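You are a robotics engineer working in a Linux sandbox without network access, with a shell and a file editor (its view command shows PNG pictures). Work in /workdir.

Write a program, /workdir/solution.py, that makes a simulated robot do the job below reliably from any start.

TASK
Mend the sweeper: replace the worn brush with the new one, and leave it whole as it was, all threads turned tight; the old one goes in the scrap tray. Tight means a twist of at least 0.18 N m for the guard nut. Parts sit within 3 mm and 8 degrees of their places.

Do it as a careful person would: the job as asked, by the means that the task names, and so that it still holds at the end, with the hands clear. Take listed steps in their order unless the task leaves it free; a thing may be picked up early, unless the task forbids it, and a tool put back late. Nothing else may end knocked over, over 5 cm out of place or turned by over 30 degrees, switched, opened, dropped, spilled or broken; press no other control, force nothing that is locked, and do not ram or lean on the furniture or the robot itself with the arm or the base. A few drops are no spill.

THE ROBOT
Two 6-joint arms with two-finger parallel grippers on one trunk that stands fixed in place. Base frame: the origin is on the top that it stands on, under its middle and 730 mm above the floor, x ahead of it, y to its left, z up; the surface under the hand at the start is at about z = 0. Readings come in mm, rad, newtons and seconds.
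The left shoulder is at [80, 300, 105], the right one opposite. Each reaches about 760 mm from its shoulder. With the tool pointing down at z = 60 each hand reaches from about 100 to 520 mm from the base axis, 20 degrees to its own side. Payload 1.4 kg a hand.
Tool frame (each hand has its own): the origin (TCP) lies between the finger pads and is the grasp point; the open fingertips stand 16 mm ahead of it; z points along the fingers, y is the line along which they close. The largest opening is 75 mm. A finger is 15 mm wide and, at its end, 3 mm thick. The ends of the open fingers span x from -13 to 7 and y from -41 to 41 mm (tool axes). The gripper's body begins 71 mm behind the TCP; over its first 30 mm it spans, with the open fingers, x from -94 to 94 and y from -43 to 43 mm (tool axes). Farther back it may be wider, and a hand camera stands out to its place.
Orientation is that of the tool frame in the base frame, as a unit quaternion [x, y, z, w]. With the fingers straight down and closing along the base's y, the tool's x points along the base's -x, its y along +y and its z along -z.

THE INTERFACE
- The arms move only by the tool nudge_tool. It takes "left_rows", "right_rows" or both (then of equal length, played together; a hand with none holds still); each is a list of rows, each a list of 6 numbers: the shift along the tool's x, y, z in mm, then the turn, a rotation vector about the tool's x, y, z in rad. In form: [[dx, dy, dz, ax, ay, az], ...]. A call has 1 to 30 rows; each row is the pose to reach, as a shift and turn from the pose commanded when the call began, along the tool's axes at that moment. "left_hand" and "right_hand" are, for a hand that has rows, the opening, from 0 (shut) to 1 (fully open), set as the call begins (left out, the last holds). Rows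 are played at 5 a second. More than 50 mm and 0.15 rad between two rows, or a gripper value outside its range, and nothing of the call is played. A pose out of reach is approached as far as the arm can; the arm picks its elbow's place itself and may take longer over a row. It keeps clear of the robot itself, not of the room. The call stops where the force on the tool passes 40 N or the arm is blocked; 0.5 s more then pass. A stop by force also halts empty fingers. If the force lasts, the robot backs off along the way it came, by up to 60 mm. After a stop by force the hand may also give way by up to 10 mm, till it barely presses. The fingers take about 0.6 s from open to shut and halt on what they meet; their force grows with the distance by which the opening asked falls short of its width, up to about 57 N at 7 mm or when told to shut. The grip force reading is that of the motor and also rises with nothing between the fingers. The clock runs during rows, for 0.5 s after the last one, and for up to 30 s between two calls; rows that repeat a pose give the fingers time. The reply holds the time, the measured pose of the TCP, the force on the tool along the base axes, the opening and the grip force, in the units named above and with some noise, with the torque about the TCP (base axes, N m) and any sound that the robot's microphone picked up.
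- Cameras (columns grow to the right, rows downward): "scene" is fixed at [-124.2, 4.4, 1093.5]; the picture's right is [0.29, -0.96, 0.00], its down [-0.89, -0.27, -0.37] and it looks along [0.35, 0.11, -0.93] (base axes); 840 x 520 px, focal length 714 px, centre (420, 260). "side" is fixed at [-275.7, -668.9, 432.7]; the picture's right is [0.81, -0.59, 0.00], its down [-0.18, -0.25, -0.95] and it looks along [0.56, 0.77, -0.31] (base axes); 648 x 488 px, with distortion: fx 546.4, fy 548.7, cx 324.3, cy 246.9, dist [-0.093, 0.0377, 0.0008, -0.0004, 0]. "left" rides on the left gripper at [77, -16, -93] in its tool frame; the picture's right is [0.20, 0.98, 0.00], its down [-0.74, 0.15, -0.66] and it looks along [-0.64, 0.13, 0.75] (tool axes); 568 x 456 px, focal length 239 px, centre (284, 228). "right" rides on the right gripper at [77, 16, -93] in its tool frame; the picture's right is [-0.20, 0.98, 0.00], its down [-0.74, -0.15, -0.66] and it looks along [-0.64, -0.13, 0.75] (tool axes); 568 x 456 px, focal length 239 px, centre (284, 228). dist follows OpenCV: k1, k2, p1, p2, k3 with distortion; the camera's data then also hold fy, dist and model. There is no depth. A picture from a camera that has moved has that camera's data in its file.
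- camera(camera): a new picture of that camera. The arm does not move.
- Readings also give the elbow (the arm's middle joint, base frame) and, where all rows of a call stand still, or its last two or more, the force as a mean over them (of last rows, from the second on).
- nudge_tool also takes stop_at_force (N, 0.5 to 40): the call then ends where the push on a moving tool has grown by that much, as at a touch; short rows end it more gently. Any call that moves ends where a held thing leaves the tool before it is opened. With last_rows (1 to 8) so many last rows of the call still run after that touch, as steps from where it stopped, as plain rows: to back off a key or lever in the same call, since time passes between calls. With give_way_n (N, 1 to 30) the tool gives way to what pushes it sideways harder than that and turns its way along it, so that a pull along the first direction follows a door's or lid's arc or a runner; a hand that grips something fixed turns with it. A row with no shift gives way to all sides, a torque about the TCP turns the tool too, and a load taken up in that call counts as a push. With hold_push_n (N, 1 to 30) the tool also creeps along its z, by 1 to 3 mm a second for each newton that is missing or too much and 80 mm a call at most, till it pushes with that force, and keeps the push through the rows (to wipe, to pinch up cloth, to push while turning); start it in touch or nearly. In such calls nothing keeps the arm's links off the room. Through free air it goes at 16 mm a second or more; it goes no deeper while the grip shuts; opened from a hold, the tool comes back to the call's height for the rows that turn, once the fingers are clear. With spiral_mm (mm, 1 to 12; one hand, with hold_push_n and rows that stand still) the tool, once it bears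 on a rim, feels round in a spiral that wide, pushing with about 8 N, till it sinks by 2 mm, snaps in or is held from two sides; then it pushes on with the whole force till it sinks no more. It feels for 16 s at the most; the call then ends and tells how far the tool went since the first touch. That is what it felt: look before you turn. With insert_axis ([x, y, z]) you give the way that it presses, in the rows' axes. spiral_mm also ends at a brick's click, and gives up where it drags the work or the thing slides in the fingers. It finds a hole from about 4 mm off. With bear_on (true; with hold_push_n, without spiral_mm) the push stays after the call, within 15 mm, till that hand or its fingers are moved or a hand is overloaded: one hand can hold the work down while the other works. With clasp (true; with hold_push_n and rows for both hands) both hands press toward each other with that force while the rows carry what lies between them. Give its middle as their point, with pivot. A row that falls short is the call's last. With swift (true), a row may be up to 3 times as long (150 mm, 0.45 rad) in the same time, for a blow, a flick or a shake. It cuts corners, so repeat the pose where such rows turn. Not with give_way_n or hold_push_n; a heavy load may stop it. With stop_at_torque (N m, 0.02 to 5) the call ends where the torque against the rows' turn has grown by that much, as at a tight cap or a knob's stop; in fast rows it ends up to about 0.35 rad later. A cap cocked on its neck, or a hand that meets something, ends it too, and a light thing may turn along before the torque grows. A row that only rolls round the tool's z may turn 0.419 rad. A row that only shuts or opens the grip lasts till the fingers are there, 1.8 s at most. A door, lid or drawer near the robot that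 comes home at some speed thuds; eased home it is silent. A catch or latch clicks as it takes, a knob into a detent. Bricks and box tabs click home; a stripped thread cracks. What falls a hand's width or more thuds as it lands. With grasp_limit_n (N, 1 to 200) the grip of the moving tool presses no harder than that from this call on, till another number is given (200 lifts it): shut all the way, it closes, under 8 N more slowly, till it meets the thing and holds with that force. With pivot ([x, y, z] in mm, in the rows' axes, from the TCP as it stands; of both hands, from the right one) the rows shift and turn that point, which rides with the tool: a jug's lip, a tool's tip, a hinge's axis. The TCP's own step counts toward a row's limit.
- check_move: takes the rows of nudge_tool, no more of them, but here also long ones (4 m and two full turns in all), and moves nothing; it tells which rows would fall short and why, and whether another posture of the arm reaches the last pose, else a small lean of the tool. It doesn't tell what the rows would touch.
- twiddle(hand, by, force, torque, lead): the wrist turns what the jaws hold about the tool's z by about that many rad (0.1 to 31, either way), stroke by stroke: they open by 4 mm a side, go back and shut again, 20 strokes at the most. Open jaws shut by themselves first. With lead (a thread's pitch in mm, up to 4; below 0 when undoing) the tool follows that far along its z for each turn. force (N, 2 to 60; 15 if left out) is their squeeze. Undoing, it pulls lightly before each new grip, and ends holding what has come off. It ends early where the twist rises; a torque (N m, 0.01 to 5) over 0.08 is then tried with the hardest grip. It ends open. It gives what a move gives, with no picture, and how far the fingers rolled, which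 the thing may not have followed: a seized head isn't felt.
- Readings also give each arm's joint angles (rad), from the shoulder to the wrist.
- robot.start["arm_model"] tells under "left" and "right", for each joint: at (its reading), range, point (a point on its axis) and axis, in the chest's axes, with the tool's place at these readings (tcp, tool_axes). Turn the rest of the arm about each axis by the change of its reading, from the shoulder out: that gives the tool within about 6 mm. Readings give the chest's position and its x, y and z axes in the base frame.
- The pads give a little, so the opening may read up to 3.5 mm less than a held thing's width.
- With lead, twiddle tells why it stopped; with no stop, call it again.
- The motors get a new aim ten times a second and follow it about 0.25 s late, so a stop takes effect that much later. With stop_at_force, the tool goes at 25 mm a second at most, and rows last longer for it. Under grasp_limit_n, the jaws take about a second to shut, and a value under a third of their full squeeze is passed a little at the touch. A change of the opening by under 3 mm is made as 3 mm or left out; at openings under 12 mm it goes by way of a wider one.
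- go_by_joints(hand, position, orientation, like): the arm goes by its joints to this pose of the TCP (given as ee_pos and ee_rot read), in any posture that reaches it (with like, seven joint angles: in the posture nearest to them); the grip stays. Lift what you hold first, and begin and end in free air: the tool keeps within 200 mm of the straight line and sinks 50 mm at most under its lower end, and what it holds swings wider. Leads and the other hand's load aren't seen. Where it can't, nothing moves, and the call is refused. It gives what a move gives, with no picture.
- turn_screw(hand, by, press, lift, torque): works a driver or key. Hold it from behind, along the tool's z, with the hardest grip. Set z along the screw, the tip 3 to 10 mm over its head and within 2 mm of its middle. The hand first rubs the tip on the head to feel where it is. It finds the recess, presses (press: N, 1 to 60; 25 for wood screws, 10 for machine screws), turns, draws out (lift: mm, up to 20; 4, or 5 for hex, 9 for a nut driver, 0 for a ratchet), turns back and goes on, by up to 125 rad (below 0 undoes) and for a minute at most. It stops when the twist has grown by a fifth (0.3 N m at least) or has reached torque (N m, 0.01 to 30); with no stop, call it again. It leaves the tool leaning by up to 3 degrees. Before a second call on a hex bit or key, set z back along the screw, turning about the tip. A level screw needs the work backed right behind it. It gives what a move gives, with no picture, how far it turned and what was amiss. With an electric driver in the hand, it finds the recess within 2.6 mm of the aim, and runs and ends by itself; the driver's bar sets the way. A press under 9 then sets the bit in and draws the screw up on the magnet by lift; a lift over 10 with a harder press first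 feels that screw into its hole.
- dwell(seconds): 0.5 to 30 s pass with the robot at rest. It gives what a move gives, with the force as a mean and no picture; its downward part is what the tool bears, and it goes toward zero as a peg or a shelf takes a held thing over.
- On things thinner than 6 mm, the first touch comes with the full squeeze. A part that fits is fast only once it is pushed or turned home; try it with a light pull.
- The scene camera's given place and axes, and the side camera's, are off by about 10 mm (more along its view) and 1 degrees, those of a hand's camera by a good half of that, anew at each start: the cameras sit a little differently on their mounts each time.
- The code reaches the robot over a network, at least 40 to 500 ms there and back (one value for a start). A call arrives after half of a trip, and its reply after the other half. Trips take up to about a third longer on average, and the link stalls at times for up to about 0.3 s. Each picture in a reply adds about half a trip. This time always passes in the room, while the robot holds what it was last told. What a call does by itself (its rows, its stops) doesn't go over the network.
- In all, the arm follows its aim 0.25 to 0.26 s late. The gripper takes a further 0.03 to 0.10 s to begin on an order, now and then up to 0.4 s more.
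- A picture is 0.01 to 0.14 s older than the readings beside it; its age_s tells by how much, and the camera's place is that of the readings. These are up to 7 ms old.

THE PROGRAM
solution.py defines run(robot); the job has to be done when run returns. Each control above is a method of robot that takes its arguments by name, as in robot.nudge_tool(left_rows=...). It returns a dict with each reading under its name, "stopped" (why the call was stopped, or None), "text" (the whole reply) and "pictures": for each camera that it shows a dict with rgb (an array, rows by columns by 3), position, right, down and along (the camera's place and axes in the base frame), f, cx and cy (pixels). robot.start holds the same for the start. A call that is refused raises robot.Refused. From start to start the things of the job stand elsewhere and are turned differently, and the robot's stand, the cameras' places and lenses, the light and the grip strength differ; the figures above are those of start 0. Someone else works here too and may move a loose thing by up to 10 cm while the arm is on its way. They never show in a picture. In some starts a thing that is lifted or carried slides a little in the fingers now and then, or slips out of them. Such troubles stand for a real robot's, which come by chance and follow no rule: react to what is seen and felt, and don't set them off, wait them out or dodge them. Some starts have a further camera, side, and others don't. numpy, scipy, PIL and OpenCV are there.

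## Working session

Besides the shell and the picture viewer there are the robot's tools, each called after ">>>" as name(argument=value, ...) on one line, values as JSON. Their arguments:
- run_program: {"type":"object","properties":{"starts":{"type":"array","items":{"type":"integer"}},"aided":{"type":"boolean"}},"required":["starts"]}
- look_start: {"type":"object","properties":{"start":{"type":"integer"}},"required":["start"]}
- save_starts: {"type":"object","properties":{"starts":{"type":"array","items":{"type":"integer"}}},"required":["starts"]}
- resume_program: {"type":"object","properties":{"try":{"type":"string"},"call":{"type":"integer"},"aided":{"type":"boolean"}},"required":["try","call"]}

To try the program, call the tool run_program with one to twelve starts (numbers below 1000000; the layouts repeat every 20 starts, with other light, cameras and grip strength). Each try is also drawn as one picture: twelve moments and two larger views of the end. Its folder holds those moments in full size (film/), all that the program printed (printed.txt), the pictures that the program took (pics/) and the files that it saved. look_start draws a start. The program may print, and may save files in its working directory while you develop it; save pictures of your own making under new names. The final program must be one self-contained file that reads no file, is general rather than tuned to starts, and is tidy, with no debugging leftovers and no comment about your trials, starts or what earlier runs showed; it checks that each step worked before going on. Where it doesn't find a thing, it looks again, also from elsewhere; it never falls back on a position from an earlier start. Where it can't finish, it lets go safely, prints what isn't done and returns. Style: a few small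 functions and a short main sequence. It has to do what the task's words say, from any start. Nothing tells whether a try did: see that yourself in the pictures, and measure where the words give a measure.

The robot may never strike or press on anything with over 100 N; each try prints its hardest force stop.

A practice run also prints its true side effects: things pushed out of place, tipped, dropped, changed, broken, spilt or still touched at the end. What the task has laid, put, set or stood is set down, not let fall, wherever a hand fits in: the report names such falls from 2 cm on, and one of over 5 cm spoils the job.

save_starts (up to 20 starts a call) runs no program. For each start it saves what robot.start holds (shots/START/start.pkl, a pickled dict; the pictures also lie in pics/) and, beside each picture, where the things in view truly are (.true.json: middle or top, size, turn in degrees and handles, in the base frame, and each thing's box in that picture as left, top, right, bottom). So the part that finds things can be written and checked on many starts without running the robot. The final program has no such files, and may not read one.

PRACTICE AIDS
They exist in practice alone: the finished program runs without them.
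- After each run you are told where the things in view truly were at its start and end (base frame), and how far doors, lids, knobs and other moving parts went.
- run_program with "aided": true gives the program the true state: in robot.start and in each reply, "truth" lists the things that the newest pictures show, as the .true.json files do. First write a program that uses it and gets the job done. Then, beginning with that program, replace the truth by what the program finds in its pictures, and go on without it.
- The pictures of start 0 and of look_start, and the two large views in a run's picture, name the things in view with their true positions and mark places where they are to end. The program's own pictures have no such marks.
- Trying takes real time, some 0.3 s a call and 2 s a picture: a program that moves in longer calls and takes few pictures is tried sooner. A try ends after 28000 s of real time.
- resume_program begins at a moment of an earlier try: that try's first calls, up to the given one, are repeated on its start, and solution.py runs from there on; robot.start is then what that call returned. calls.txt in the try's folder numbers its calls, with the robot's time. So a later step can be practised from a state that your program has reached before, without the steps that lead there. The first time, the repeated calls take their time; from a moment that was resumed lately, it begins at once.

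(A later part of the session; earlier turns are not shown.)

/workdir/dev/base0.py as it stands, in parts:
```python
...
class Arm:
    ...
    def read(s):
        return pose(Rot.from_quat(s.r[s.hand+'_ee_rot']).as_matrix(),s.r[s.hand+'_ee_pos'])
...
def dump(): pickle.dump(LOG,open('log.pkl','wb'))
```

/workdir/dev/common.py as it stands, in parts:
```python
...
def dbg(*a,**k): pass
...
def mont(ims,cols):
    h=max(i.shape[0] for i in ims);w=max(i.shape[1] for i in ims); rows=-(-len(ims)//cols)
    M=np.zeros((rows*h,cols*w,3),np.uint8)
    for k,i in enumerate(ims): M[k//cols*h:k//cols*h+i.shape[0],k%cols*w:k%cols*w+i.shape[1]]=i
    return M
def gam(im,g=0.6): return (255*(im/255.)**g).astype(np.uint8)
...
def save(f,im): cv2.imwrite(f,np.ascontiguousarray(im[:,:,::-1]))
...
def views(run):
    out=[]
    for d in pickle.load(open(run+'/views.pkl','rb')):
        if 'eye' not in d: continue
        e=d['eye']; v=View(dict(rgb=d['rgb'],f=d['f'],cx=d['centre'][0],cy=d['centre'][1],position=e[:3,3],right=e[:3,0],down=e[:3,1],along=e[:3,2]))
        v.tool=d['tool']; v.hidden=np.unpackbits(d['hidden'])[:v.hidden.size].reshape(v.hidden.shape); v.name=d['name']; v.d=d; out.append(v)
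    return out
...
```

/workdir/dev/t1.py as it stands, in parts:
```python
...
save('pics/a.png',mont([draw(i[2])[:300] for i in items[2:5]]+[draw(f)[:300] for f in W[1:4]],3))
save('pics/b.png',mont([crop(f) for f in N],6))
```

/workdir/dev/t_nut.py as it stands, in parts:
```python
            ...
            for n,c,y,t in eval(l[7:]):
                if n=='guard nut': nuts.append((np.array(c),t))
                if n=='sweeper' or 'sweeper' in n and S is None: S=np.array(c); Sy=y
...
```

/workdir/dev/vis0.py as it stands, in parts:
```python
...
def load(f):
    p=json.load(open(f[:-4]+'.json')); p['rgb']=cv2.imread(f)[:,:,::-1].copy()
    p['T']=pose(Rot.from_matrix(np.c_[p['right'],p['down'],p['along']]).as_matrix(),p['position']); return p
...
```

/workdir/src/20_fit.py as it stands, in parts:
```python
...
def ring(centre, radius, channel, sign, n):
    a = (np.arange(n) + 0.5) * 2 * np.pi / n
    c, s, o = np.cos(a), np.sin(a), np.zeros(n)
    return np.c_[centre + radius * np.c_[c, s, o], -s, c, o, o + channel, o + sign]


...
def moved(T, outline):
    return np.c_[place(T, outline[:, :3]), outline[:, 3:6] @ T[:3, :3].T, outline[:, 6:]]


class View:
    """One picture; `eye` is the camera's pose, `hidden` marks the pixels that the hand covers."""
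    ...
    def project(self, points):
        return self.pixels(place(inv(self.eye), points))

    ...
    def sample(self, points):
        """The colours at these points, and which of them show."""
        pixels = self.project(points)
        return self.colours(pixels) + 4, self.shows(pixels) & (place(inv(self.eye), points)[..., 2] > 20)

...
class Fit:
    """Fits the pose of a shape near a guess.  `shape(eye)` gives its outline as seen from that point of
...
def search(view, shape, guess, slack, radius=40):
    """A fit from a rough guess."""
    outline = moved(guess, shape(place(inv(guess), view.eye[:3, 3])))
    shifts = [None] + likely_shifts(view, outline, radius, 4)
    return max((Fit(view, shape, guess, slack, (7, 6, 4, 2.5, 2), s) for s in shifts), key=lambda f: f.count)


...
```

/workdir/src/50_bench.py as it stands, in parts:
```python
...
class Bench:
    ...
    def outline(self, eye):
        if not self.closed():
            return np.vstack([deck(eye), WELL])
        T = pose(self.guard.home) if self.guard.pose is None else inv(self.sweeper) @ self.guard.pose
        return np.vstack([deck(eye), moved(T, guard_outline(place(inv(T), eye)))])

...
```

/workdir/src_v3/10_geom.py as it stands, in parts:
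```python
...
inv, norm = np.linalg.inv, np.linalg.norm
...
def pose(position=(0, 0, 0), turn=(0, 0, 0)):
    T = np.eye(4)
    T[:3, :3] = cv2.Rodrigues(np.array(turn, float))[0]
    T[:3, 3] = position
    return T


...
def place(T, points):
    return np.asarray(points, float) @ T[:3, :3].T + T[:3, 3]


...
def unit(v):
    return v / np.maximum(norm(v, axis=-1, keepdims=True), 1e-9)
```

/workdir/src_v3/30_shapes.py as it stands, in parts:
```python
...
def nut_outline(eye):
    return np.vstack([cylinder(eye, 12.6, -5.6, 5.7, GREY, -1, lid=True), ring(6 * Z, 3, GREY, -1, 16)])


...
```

```bash
cd /workdir; cat dev/common.py; cat > dev/t_nut2.py <<'E'
import re,glob,numpy as np,sys,pickle
from scipy.spatial.transform import Rotation as R
exec(''.join(open(f'src/{n}.py').read() for n in ('10_geom','20_fit','30_shapes')))
num=lambda s:np.array([float(x) for x in s.replace(',',' ').split()])
rows=[]
for f in sorted(glob.glob('runs/01[34]_*/dbg.txt')):
    L=open(f).read().split('\n'); nuts=[]; S=None; lk=None; V=pickle.load(open(f[:-7]+'views.pkl','rb'))
    for l in L:
        if l.startswith('  TRUE'):
            for n,c,y,t in eval(l[7:]):
                if n=='guard nut': nuts.append((np.array(c),t))
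                if 'sweeper' in n: S=np.array(c)
        if l.startswith('look'): lk=int(l.split()[1])
        m=re.search(r"refit (\w+) nut (True|False) (\d+) (\S+) .* at \[(.*?)\] \[(.*?)\]",l)
        if m and S is not None and float(m[4])>0.55 and int(m[3])>20:
            p=num(m[5]); r=np.radians(num(m[6])); v=V[lk]
            q=np.r_[p[:2]+S[:2],p[2]]
            d=[np.linalg.norm(q-c) for c,t in nuts]; i=int(np.argmin(d))
            T=v['S']@pose(p,r)
            rows.append(dict(run=f[5:-8],look=lk,ok=m[2]=='True',count=int(m[3]),share=float(m[4]),T=T,p=p,d=d[i],tt=nuts[i][1],v={k:v[k] for k in ('rgb','f','centre','eye','hidden','tool','S')}))
pickle.dump(rows,open('/tmp/nutrows.pkl','wb')); print(len(rows))
E
python3 dev/t_nut2.py; ls -la /tmp/nutrows.pkl
```

```text
import sys,glob,pickle,json; sys.path.insert(0,'/workdir/dev')
def dbg(*a,**k): pass
keep=dbg; _LOG=[{}]; _N=[0]
for _f in sorted(glob.glob('/workdir/src/[0-8]*.py')): exec(compile(open(_f).read(),_f,'exec'))
def logs(run):
    out=[]
    for r in pickle.load(open(run+'/log.pkl','rb')):
        for c,p in r['pictures'].items():
            p=dict(p); h=r['hand']; p['hand']=h; p['cam']=c; p['name']=r['name']; p['read']=r['read']; p['cmd']=r['cmd']; p['truth']=r.get('truth'); p['run']=run
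            p['w']=r['read'][h+'_width']; p['tool']=pose(r['read'][h+'_ee_pos'],Rotation.from_quat(r['read'][h+'_ee_rot']).as_rotvec())
            out.append(p)
    return out
def loadpic(f):
    p=json.load(open(f[:-4]+'.json')); p['rgb']=cv2.imread(f)[:,:,::-1].copy(); return p
def mont(ims,cols):
    h=max(i.shape[0] for i in ims);w=max(i.shape[1] for i in ims); rows=-(-len(ims)//cols)
    M=np.zeros((rows*h,cols*w,3),np.uint8)
    for k,i in enumerate(ims): M[k//cols*h:k//cols*h+i.shape[0],k%cols*w:k%cols*w+i.shape[1]]=i
    return M
def gam(im,g=0.6): return (255*(im/255.)**g).astype(np.uint8)
def up(im,s): return cv2.resize(im,None,fx=s,fy=s,interpolation=cv2.INTER_CUBIC if s>1 else cv2.INTER_AREA)
def save(f,im): cv2.imwrite(f,np.ascontiguousarray(im[:,:,::-1]))
def draw(fits,s=1,text=''):
    if not isinstance(fits,list): fits=[fits]
    v=fits[0].view; im=gam(v.rgb,0.7); im[v.hidden>0]//=2; im=up(im,s)
    for f in fits:
        for p,h in zip(f.view.project(place(f.pose,f.outline[:,:3])),f.hits):
            cv2.circle(im,tuple((p*s*4-2).astype(int)),3,(0,255,0) if h else (255,0,255),-1,cv2.LINE_AA,2)
    cv2.putText(im,text+' '.join(f'{f.count} {f.share:.2f}' for f in fits),(3,14),0,0.5,(255,255,0),1)
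    return im
def ortho(v,z,x0,x1,y0,y1,s,T=np.eye(4)):
    A,B=np.meshgrid(np.arange(x1,x0,-1/s),np.arange(y1,y0,-1/s),indexing='ij')
    uv=v.project(place(T,np.stack([A,B,A*0+z],-1))).astype(np.float32)
    return cv2.remap(v.rgb,uv[...,0]-0.5,uv[...,1]-0.5,cv2.INTER_CUBIC)
def pv(T): return f'{T[:3,3].round(1)} {np.degrees(turn_of(T)).round(1)}'
np.set_printoptions(suppress=True,linewidth=200)
def views(run):
    out=[]
    for d in pickle.load(open(run+'/views.pkl','rb')):
        if 'eye' not in d: continue
        e=d['eye']; v=View(dict(rgb=d['rgb'],f=d['f'],cx=d['centre'][0],cy=d['centre'][1],position=e[:3,3],right=e[:3,0],down=e[:3,1],along=e[:3,2]))
        v.tool=d['tool']; v.hidden=np.unpackbits(d['hidden'])[:v.hidden.size].reshape(v.hidden.shape); v.name=d['name']; v.d=d; out.append(v)
    return out
def allviews(run):
    D=pickle.load(open(run+'/views.pkl','rb')); it=iter(views(run)); return [next(it) if 'eye' in d else d for d in D]
OUT=dict(guard=guard_outline,**{'left nut':nut_outline,'right nut':nut_outline,'scrap tray':tray_outline,'worn brush':brush_outline(ANY),'new brush':brush_outline(GREEN)})
def overlay(v,s=1,g=.7):
    im=up(gam(v.rgb,g),s); d=v.d
    def dots(T,shape,col):
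        o=moved(T,shape(place(inv(T),v.eye[:3,3]))); ok=place(inv(v.eye),o[:,:3])[:,2]>20
        for p in v.project(o[ok,:3]):
            if abs(p).max()<3000: cv2.circle(im,tuple((p*s*4-2).astype(int)),3,col,-1,cv2.LINE_AA,2)
    dots(d['S'],deck if d['closed'] else lambda e:np.vstack([deck(e),WELL]),(0,255,255))
    for n,T in d['parts'].items():
        if n==d['load']: dots(v.tool@d['held'],OUT[n],(255,0,255))
        elif T is not None and n in OUT: dots(T,OUT[n],(255,255,0))
    return im
def show(run,idx,cols=3,s=1,crop=None,out='pics/a.png',ov=True):
    V=allviews(run); ims=[]
    for i in idx:
        im=overlay(V[i],s) if ov else up(gam(V[i].rgb,.7),s)
        if crop: im=im[int(crop[1]*s):int(crop[3]*s),int(crop[0]*s):int(crop[2]*s)].copy()
        cv2.putText(im,str(i),(3,16),0,0.6,(255,255,0),2); ims.append(im)
    save(out,mont(ims,cols))
import re,ast
def truths(run):
    """look index -> latest truth per name (from the TRUE lines)"""
    cur={}; out={}
    for l in open(run+'/dbg.txt'):
        if l.startswith('  TRUE'):
            for n,c,y,t in ast.literal_eval(l[7:]): cur[n]=(np.array(c),y,t)
        m=re.match(r'look (\d+) ',l)
        if m: out[int(m.group(1))]=dict(cur)
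    return out
861
-rw-r--r-- 1 agent agent 362301630 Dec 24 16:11 /tmp/nutrows.pkl
```

```bash
cd /workdir; cat > dev/t_nut3.py <<'E'
exec(open('dev/common.py').read())
rows=pickle.load(open('/tmp/nutrows.pkl','rb'))
def mkview(d):
    e=d['eye']; v=View(dict(rgb=d['rgb'],f=d['f'],cx=d['centre'][0],cy=d['centre'][1],position=e[:3,3],right=e[:3,0],down=e[:3,1],along=e[:3,2]))
    v.tool=d['tool']; v.hidden=np.unpackbits(d['hidden'])[:v.hidden.size].reshape(v.hidden.shape); return v
def patch(r,text,n=120):
    v=mkview(r['v']); T=r['T']; c=v.project(T[:3,3]); z=place(inv(v.eye),T[:3,3])[2]; h=30*v.f/z; s=n/2/h
    M=np.array([[s,0,n/2-s*(c[0]-.5)],[0,s,n/2-s*(c[1]-.5)]]); im=cv2.warpAffine(gam(v.rgb,.6),M,(n,n),flags=cv2.INTER_CUBIC)
    o=moved(T,nut_outline(place(inv(T),v.eye[:3,3])))
    for p in v.project(o[::2,:3]):
        cv2.circle(im,tuple(((p-c)*s+n/2).astype(int)),0,(255,255,0),-1)
    cv2.putText(im,text,(2,11),0,0.38,(0,255,0),1); return im
if __name__=='__main__':
    tilt=lambda r:np.degrees(np.arccos(min(1,r['T'][2,2])))
    F=[(i,r) for i,r in enumerate(rows) if r['ok'] and r['d']>12]
    save('pics/a.png',mont([patch(r,f"{i} {r['share']}") for i,r in F],12))
    G=[(i,r) for i,r in enumerate(rows) if r['d']<=12 and (r['share']<0.8 or tilt(r)>8)]
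    print(len(F),len(G))
    save('pics/b.png',mont([patch(r,f"{i} {r['share']}") for i,r in G[:96]],12))
E
python3 dev/t_nut3.py
```

```text
87 94
```

View /workdir/pics/a.png

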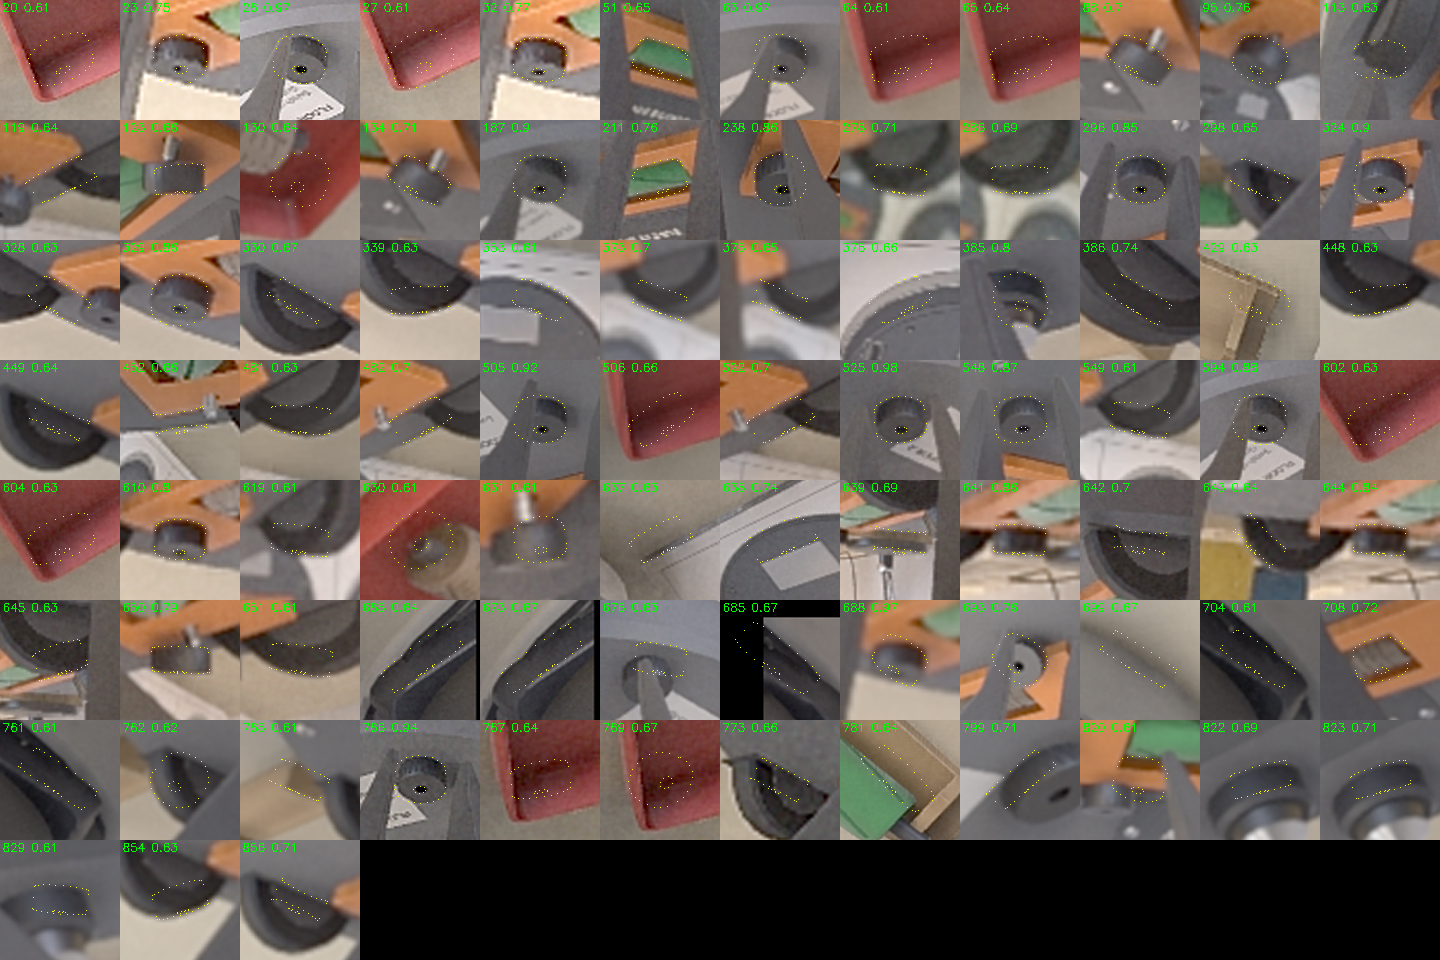

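View /workdir/pics/b.png

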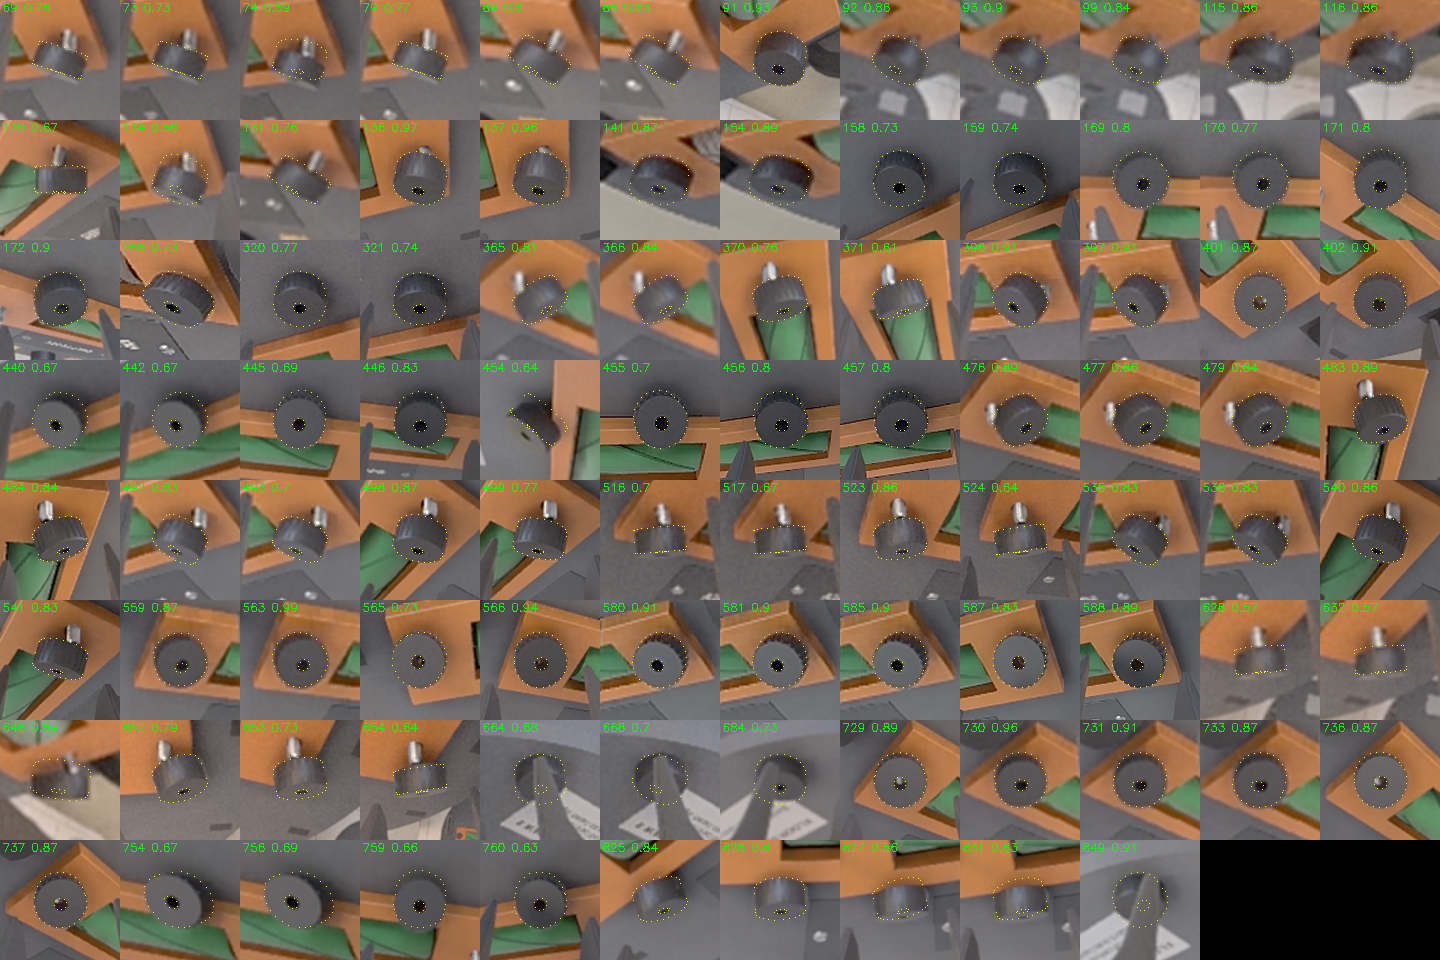

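```bash
cd /workdir; cat > dev/t_nut4.py <<'E'
exec(open('dev/t_nut3.py').read().split("if __name__")[0])
import re
tr={}
for run in {r['run'] for r in rows}:
    nuts=[];S=None;out={}
    for l in open(f'runs/{run}/dbg.txt'):
        if l.startswith('  TRUE'):
            for n,c,y,t in eval(l[7:]):
                if n=='guard nut': nuts.append(np.array(c))
                if 'sweeper' in n: S=np.array(c)
        if l.startswith('look'): out[int(l.split()[1])]=(list(nuts),S)
    tr[run]=out
feat=[]
for i,r in enumerate(rows):
    v=mkview(r['v']); T=r['T']; eye=v.eye[:3,3]; nuts,S=tr[r['run']][r['look']]
    if S is None: S=r['v']['S'][:3,3]
    d=unit(T[:3,3]-eye)
    off=min([norm(np.cross(place(r['v']['S'],[*(c-S)[:2],c[2]])-eye,d)) for c in nuts],default=99)
    f=Fit(v,nut_outline,T,[.1,.1,.1,1e-3,1e-3,1e-3],(2,))
    facing=-d@T[:3,2]
    hole=(abs(norm(f.outline[:,:2],axis=1)-3)<.1)
    e=place(inv(T),eye); b=np.arctan2(e[1],e[0])
    pts=np.vstack([ring(6*Z,8,0,0,12)[:,:3],[[12.6*np.cos(b+a),12.6*np.sin(b+a),z] for a in np.linspace(-1,1,5) for z in (-2,2)]])
    c,seen=v.sample(place(T,pts)); 
    if not seen.any(): seen[:]=True
    c=c[seen]; chroma=np.percentile(c.max(1)/c.min(1),75); lev=np.percentile(c[:,1],75)/np.percentile(v.smooth[...,1],85)
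    hc,_=v.sample(place(T,[[0,0,6]])); top,_=v.sample(place(T,pts[:12]))
    feat.append(dict(i=i,true=off<7,off=off,share=r['share'],facing=facing,hole=f.hits[hole].mean() if hole.any() else -1,chroma=chroma,lev=lev,hd=hc.mean()/np.median(top.mean(1)),deck=norm(r['p'][:2])<162,tilt=np.degrees(np.arccos(min(1,T[2,2]))),dist=norm(T[:3,3]-eye),count=r['count']))
pickle.dump(feat,open('/tmp/feat.pkl','wb'))
import matplotlib; matplotlib.use('Agg'); import matplotlib.pyplot as P
fig,ax=P.subplots(2,3,figsize=(15,9))
for a,k in zip(ax.ravel(),('facing','hole','chroma','lev','hd','dist')):
    for t,c in ((True,'g'),(False,'r')):
        for dk,m in ((True,'.'),(False,'x')):
            F=[f for f in feat if f['true']==t and f['deck']==dk]
            a.plot([f[k] for f in F],[f['share'] for f in F],c+m,ms=4)
    a.set_title(k)
P.tight_layout(); P.savefig('pics/a.png')
E
python3 dev/t_nut4.py
```

```text
Traceback (most recent call last):
  File "/workdir/dev/t_nut4.py", line 30, in <module>
    import matplotlib; matplotlib.use('Agg'); import matplotlib.pyplot as P
    ^^^^^^^^^^^^^^^^^
ModuleNotFoundError: No module named 'matplotlib'
```

View /workdir/pics/a.png

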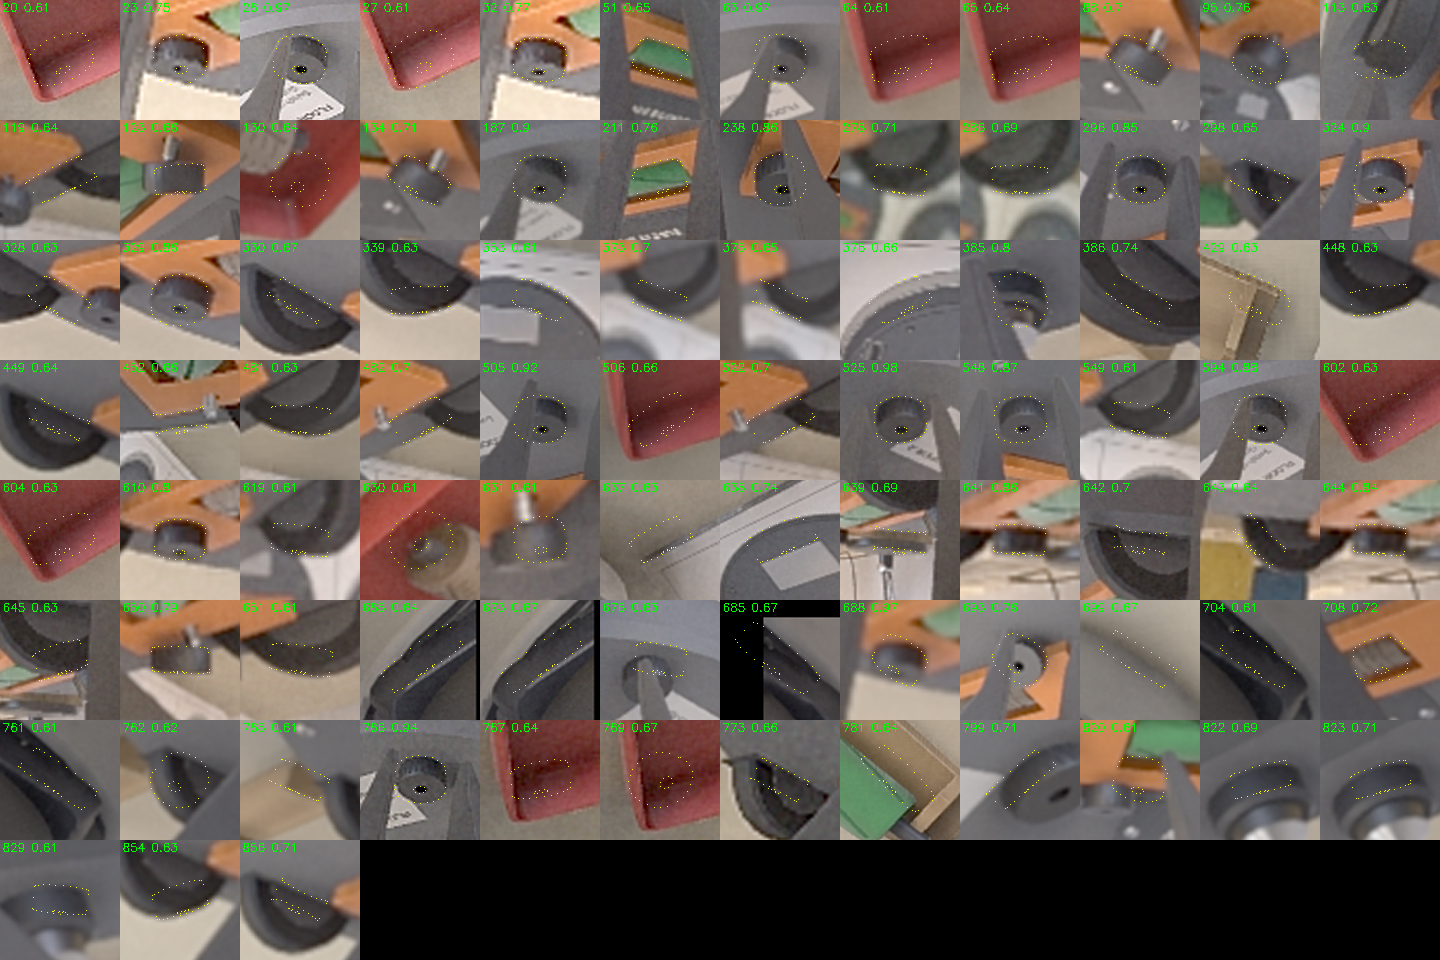

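```bash
cd /workdir; cat > dev/t_nut5.py <<'E'
import pickle,cv2,numpy as np
feat=pickle.load(open('/tmp/feat.pkl','rb')); ims=[]
for k,lo,hi in (('facing',-.3,1),('hole',-.1,1.05),('chroma',1,1.8),('lev',0,1.2),('hd',0,1.6),('dist',80,500)):
    im=np.full((440,480,3),255,np.uint8)
    for t in np.linspace(lo,hi,6): x=int(20+440*(t-lo)/(hi-lo)); cv2.line(im,(x,0),(x,420),(220,220,220)); cv2.putText(im,f'{t:.2f}',(x-15,434),0,.4,(0,0,0))
    for s in (.6,.7,.8,.9,1): y=int(410-(s-.55)*860); cv2.line(im,(0,y),(480,y),(220,220,220)); cv2.putText(im,str(s),(0,y),0,.4,(0,0,0))
    for f in sorted(feat,key=lambda f:-f['true']):
        p=(int(20+440*(np.clip(f[k],lo,hi)-lo)/(hi-lo)),int(410-(f['share']-.55)*860+np.random.uniform(-3,3)))
        col=(0,160,0) if f['true'] else (0,0,255) if f['deck'] else (255,0,0)
        cv2.circle(im,p,2,col,-1)
    cv2.putText(im,k,(200,14),0,.6,(0,0,0),2); ims.append(im)
cv2.imwrite('pics/c.png',np.vstack([np.hstack(ims[:3]),np.hstack(ims[3:])]))
E
python3 dev/t_nut5.py
```

```text
Traceback (most recent call last):
  File "/workdir/dev/t_nut5.py", line 7, in <module>
    for f in sorted(feat,key=lambda f:-f['true']):
             ~~~~~~^^^^^^^^^^^^^^^^^^^^^^^^^^^^^^
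  File "/workdir/dev/t_nut5.py", line 7, in <lambda>
    for f in sorted(feat,key=lambda f:-f['true']):
                                      ^^^^^^^^^^
TypeError: The numpy boolean negative, the `-` operator, is not supported, use the `~` operator or the logical_not function instead.
```

View /workdir/pics/c.png

```text
The path /workdir/pics/c.png does not exist. Please provide a valid path.
```

```bash
cd /workdir; sed -i "s/-f\['true'\]/not f['true']/" dev/t_nut5.py; python3 dev/t_nut5.py
```

```text
(no output)
```

View /workdir/pics/c.png

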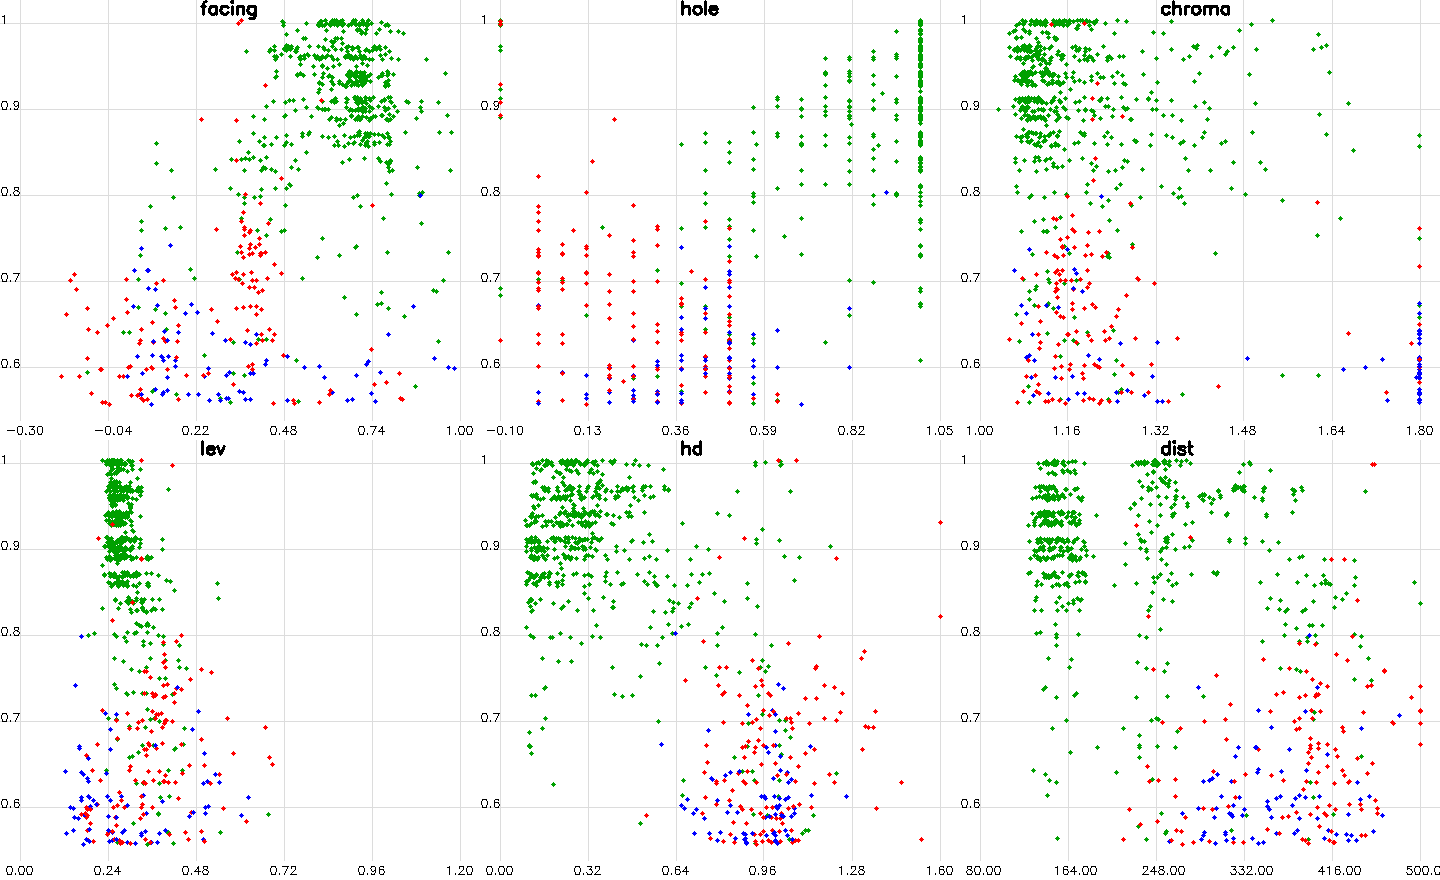

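```bash
cd /workdir; ls shots | head -30; ls shots/0 shots/0/pics; python3 - <<'E'
import json,glob
for s in range(20):
    seen={}
    for f in glob.glob(f'shots/{s}/pics/*.true.json'):
        d=json.load(open(f)); d=d if isinstance(d,list) else d.get('things',d)
        for x in d:
            if any(k in x['name'] for k in ('nut','wheel','guard','worn','sweeper','scrap')) or x['name']=='brush': continue
            seen[x['name']]=x
    print(s,[(n,[round(v) for v in x.get('centre',x.get('top',[]))],[round(v) for v in x.get('size',[])],x.get('yaw')) for n,x in seen.items() if abs(x.get('centre',[0,0])[1])<750 and x.get('centre',[0])[0]<800])
E
```

```text
0
1
10
11
12
13
14
15
16
17
18
19
2
3
4
5
6
7
8
9
shots/0:
pics
start.pkl

shots/0/pics:
000_left.json
000_left.png
000_left.true.json
000_right.json
000_right.png
000_right.true.json
000_scene.json
000_scene.png
000_scene.true.json
000_side.json
000_side.png
000_side.true.json
0 [('brush holder', [293, -236, 13], [64, 176, 26], -12.0), ('service leaflet', [502, 459, 133], [420, 193, 265], -86.0), ('desk lamp', [520, -699, 258], [170, 374, 456], -30.0)]
1 [('brush holder', [382, -344, 13], [64, 176, 26], -6.0), ('service leaflet', [590, 309, 133], [420, 193, 265], -91.0)]
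2 [('brush holder', [275, -305, 13], [64, 176, 26], -19.0), ('service leaflet', [527, 414, 133], [420, 193, 265], -88.0), ('desk lamp', [520, -749, 258], [170, 374, 456], -30.0)]
3 [('brush holder', [308, -282, 13], [64, 176, 26], 18.0), ('service leaflet', [616, 410, 133], [420, 193, 265], -89.0)]
4 [('brush holder', [256, -288, 13], [64, 176, 26], 10.0), ('service leaflet', [624, 357, 133], [420, 193, 265], -91.0)]
5 [('brush holder', [375, -402, 13], [64, 176, 26], -34.0), ('service leaflet', [622, 321, 133], [420, 193, 265], -90.0)]
6 [('brush holder', [358, -401, 13], [64, 176, 26], -30.0), ('service leaflet', [592, 256, 133], [420, 193, 265], -89.0)]
7 [('service leaflet', [629, 307, 133], [420, 193, 265], -90.0), ('brush holder', [196, -365, 13], [64, 176, 26], -8.0)]
8 [('service leaflet', [521, 356, 133], [420, 193, 265], -87.0), ('brush holder', [230, -351, 13], [64, 176, 26], 1.0)]
9 [('brush holder', [401, -298, 13], [64, 176, 26], 33.0), ('service leaflet', [603, 405, 133], [420, 193, 265], -88.0)]
10 [('brush holder', [402, -371, 13], [64, 176, 26], 18.0), ('service leaflet', [612, 305, 133], [420, 193, 265], -90.0)]
11 [('brush holder', [285, -300, 13], [64, 176, 26], -10.0), ('service leaflet', [576, 355, 133], [420, 193, 265], -89.0)]
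12 [('service leaflet', [572, 356, 133], [420, 193, 265], -89.0), ('brush holder', [230, -356, 13], [64, 176, 26], 21.0)]
13 [('brush holder', [308, -250, 13], [64, 176, 26], 1.0), ('service leaflet', [529, 465, 133], [420, 193, 265], -91.0), ('desk lamp', [520, -699, 258], [170, 374, 456], -30.0), ('desk lamp switch', [597, -660, 52], [], None)]
14 [('service leaflet', [600, 315, 133], [420, 193, 265], -85.0), ('brush holder', [222, -349, 13], [64, 176, 26], -30.0)]
15 [('brush holder', [332, -289, 13], [64, 176, 26], -13.0), ('service leaflet', [585, 413, 133], [420, 193, 265], -89.0)]
16 [('brush holder', [309, -287, 13], [64, 176, 26], 1.0), ('service leaflet', [438, 421, 133], [420, 193, 265], -88.0), ('desk lamp', [520, -749, 258], [170, 374, 456], -30.0)]
17 [('brush holder', [236, -351, 13], [64, 176, 26], -32.0), ('service leaflet', [609, 319, 133], [420, 193, 265], -89.0)]
18 [('brush holder', [336, -315, 13], [64, 176, 26], -33.0), ('service leaflet', [571, 407, 133], [420, 193, 265], -93.0)]
19 [('service leaflet', [612, 307, 133], [420, 193, 265], -94.0), ('brush holder', [228, -389, 13], [64, 176, 26], 35.0)]
```

```bash
cd /workdir; python3 - <<'E'
import cv2,numpy as np,glob
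ims=[]
for s in (16,0):
    for c in ('scene','side','left'):
        f=f'shots/{s}/pics/000_{c}.png'
        im=cv2.imread(f)
        if im is None: im=np.zeros((456,568,3),np.uint8)
        ims.append(cv2.resize(im,(int(im.shape[1]*400/im.shape[0]),400)))
a=np.hstack(ims[:3]);b=np.hstack(ims[3:]);w=min(a.shape[1],b.shape[1])
cv2.imwrite('pics/a.png',np.vstack([a[:,:w],b[:,:w]]))
import pickle
for s in range(20):
    st=pickle.load(open(f'shots/{s}/start.pkl','rb')); print(s,st['left_ee_pos'],st['right_ee_pos'])
E
```

```text
0 [396.5, 296.0, 115.2] [397.0, -295.8, 120.7]
1 [394.6, 295.6, 117.2] [397.0, -295.9, 121.5]
2 [397.7, 295.2, 115.3] [398.4, -295.8, 120.5]
3 [397.2, 296.5, 121.7] [395.7, -296.2, 124.0]
4 [396.9, 296.4, 115.1] [398.6, -296.4, 119.9]
5 [396.5, 296.4, 113.4] [397.6, -296.2, 119.9]
6 [394.3, 296.0, 115.0] [397.4, -295.5, 120.5]
7 [397.4, 295.5, 115.7] [397.9, -296.2, 120.6]
8 [396.1, 295.7, 115.5] [397.2, -295.9, 121.6]
9 [396.5, 295.8, 115.1] [398.2, -295.9, 120.3]
10 [397.5, 295.8, 115.8] [398.1, -296.1, 120.5]
11 [397.2, 295.4, 115.3] [397.2, -296.1, 120.7]
12 [396.5, 295.7, 115.0] [398.3, -295.8, 120.3]
13 [396.5, 295.9, 114.9] [397.2, -296.2, 120.6]
14 [396.9, 295.6, 115.5] [397.7, -296.5, 120.6]
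15 [396.6, 295.6, 108.8] [398.3, -295.9, 120.5]
16 [305.4, 296.3, 125.9] [398.2, -296.3, 119.7]
17 [396.9, 296.1, 115.2] [397.8, -296.0, 120.5]
18 [397.1, 296.1, 115.5] [397.1, -296.1, 120.7]
19 [396.0, 295.9, 115.3] [397.7, -296.4, 120.8]
```

View /workdir/pics/a.png

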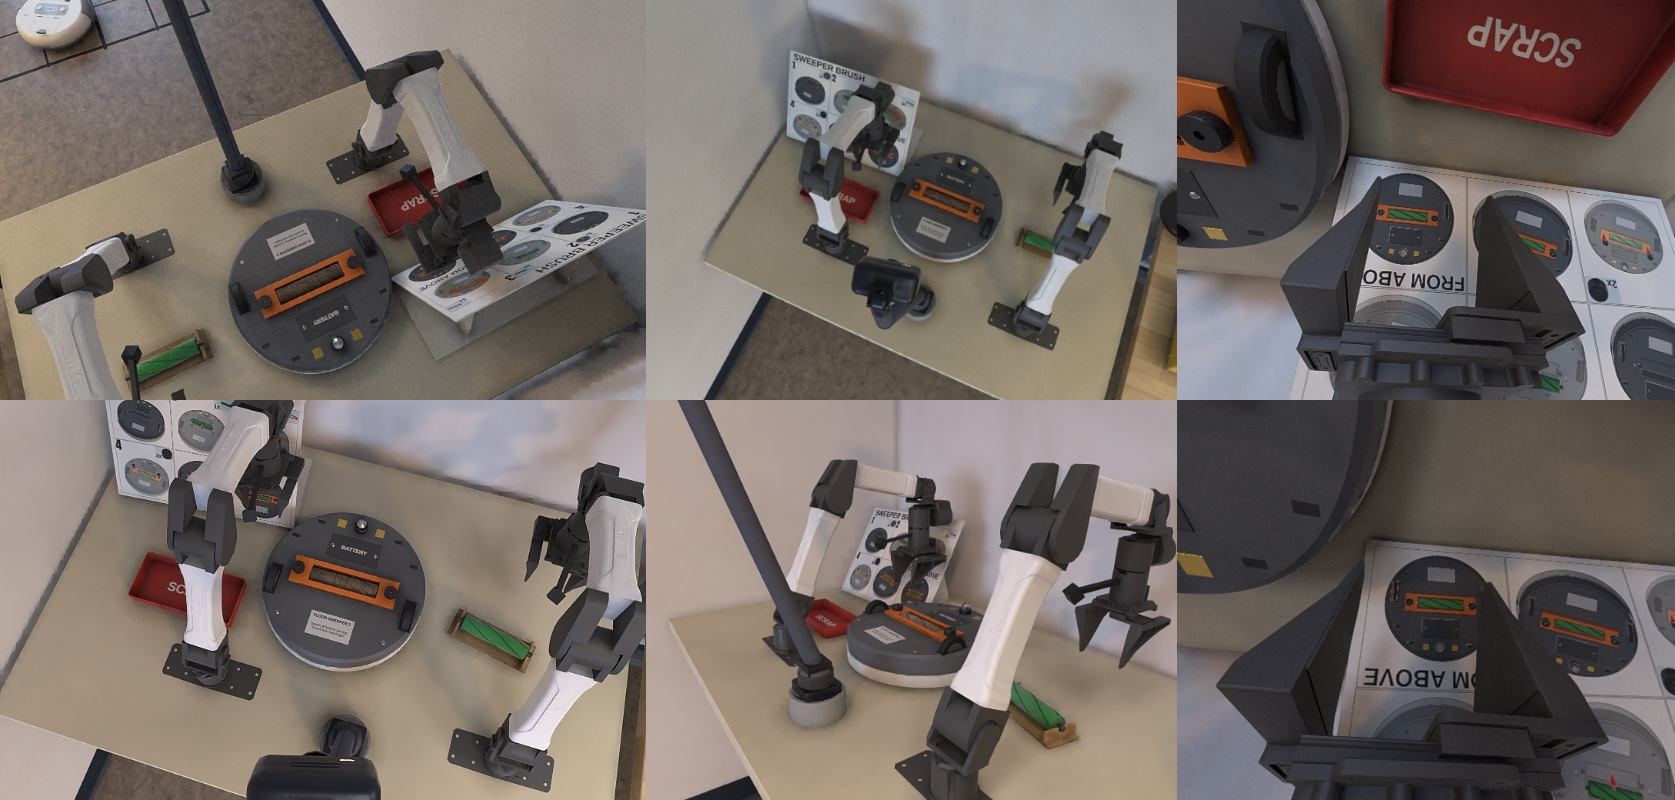

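```bash
cd /workdir; for f in runs/01[234]_*/dbg.txt; do grep -B3 -E "^set (new brush|worn brush)" $f | grep -B2 -E "^set new" | grep -o "p=\[[^]]*\]" | sed "s|^|$f |"; done; echo; grep -c "^set worn" runs/01[234]_*/dbg.txt | grep -v ':1$'
```

```text
runs/012_start49/dbg.txt p=[222.6, -287.6, 32.3]
runs/012_start49/dbg.txt p=[386.3, -385.0, 34.5]
runs/012_start59/dbg.txt p=[389.4, -387.7, 29.5]
runs/013_start70/dbg.txt p=[248.8, -335.4, 32.1]
runs/014_start99/dbg.txt p=[385.7, -383.7, 28.9]

runs/013_start66/dbg.txt:2
runs/013_start73/dbg.txt:10
runs/014_start92/dbg.txt:0
```

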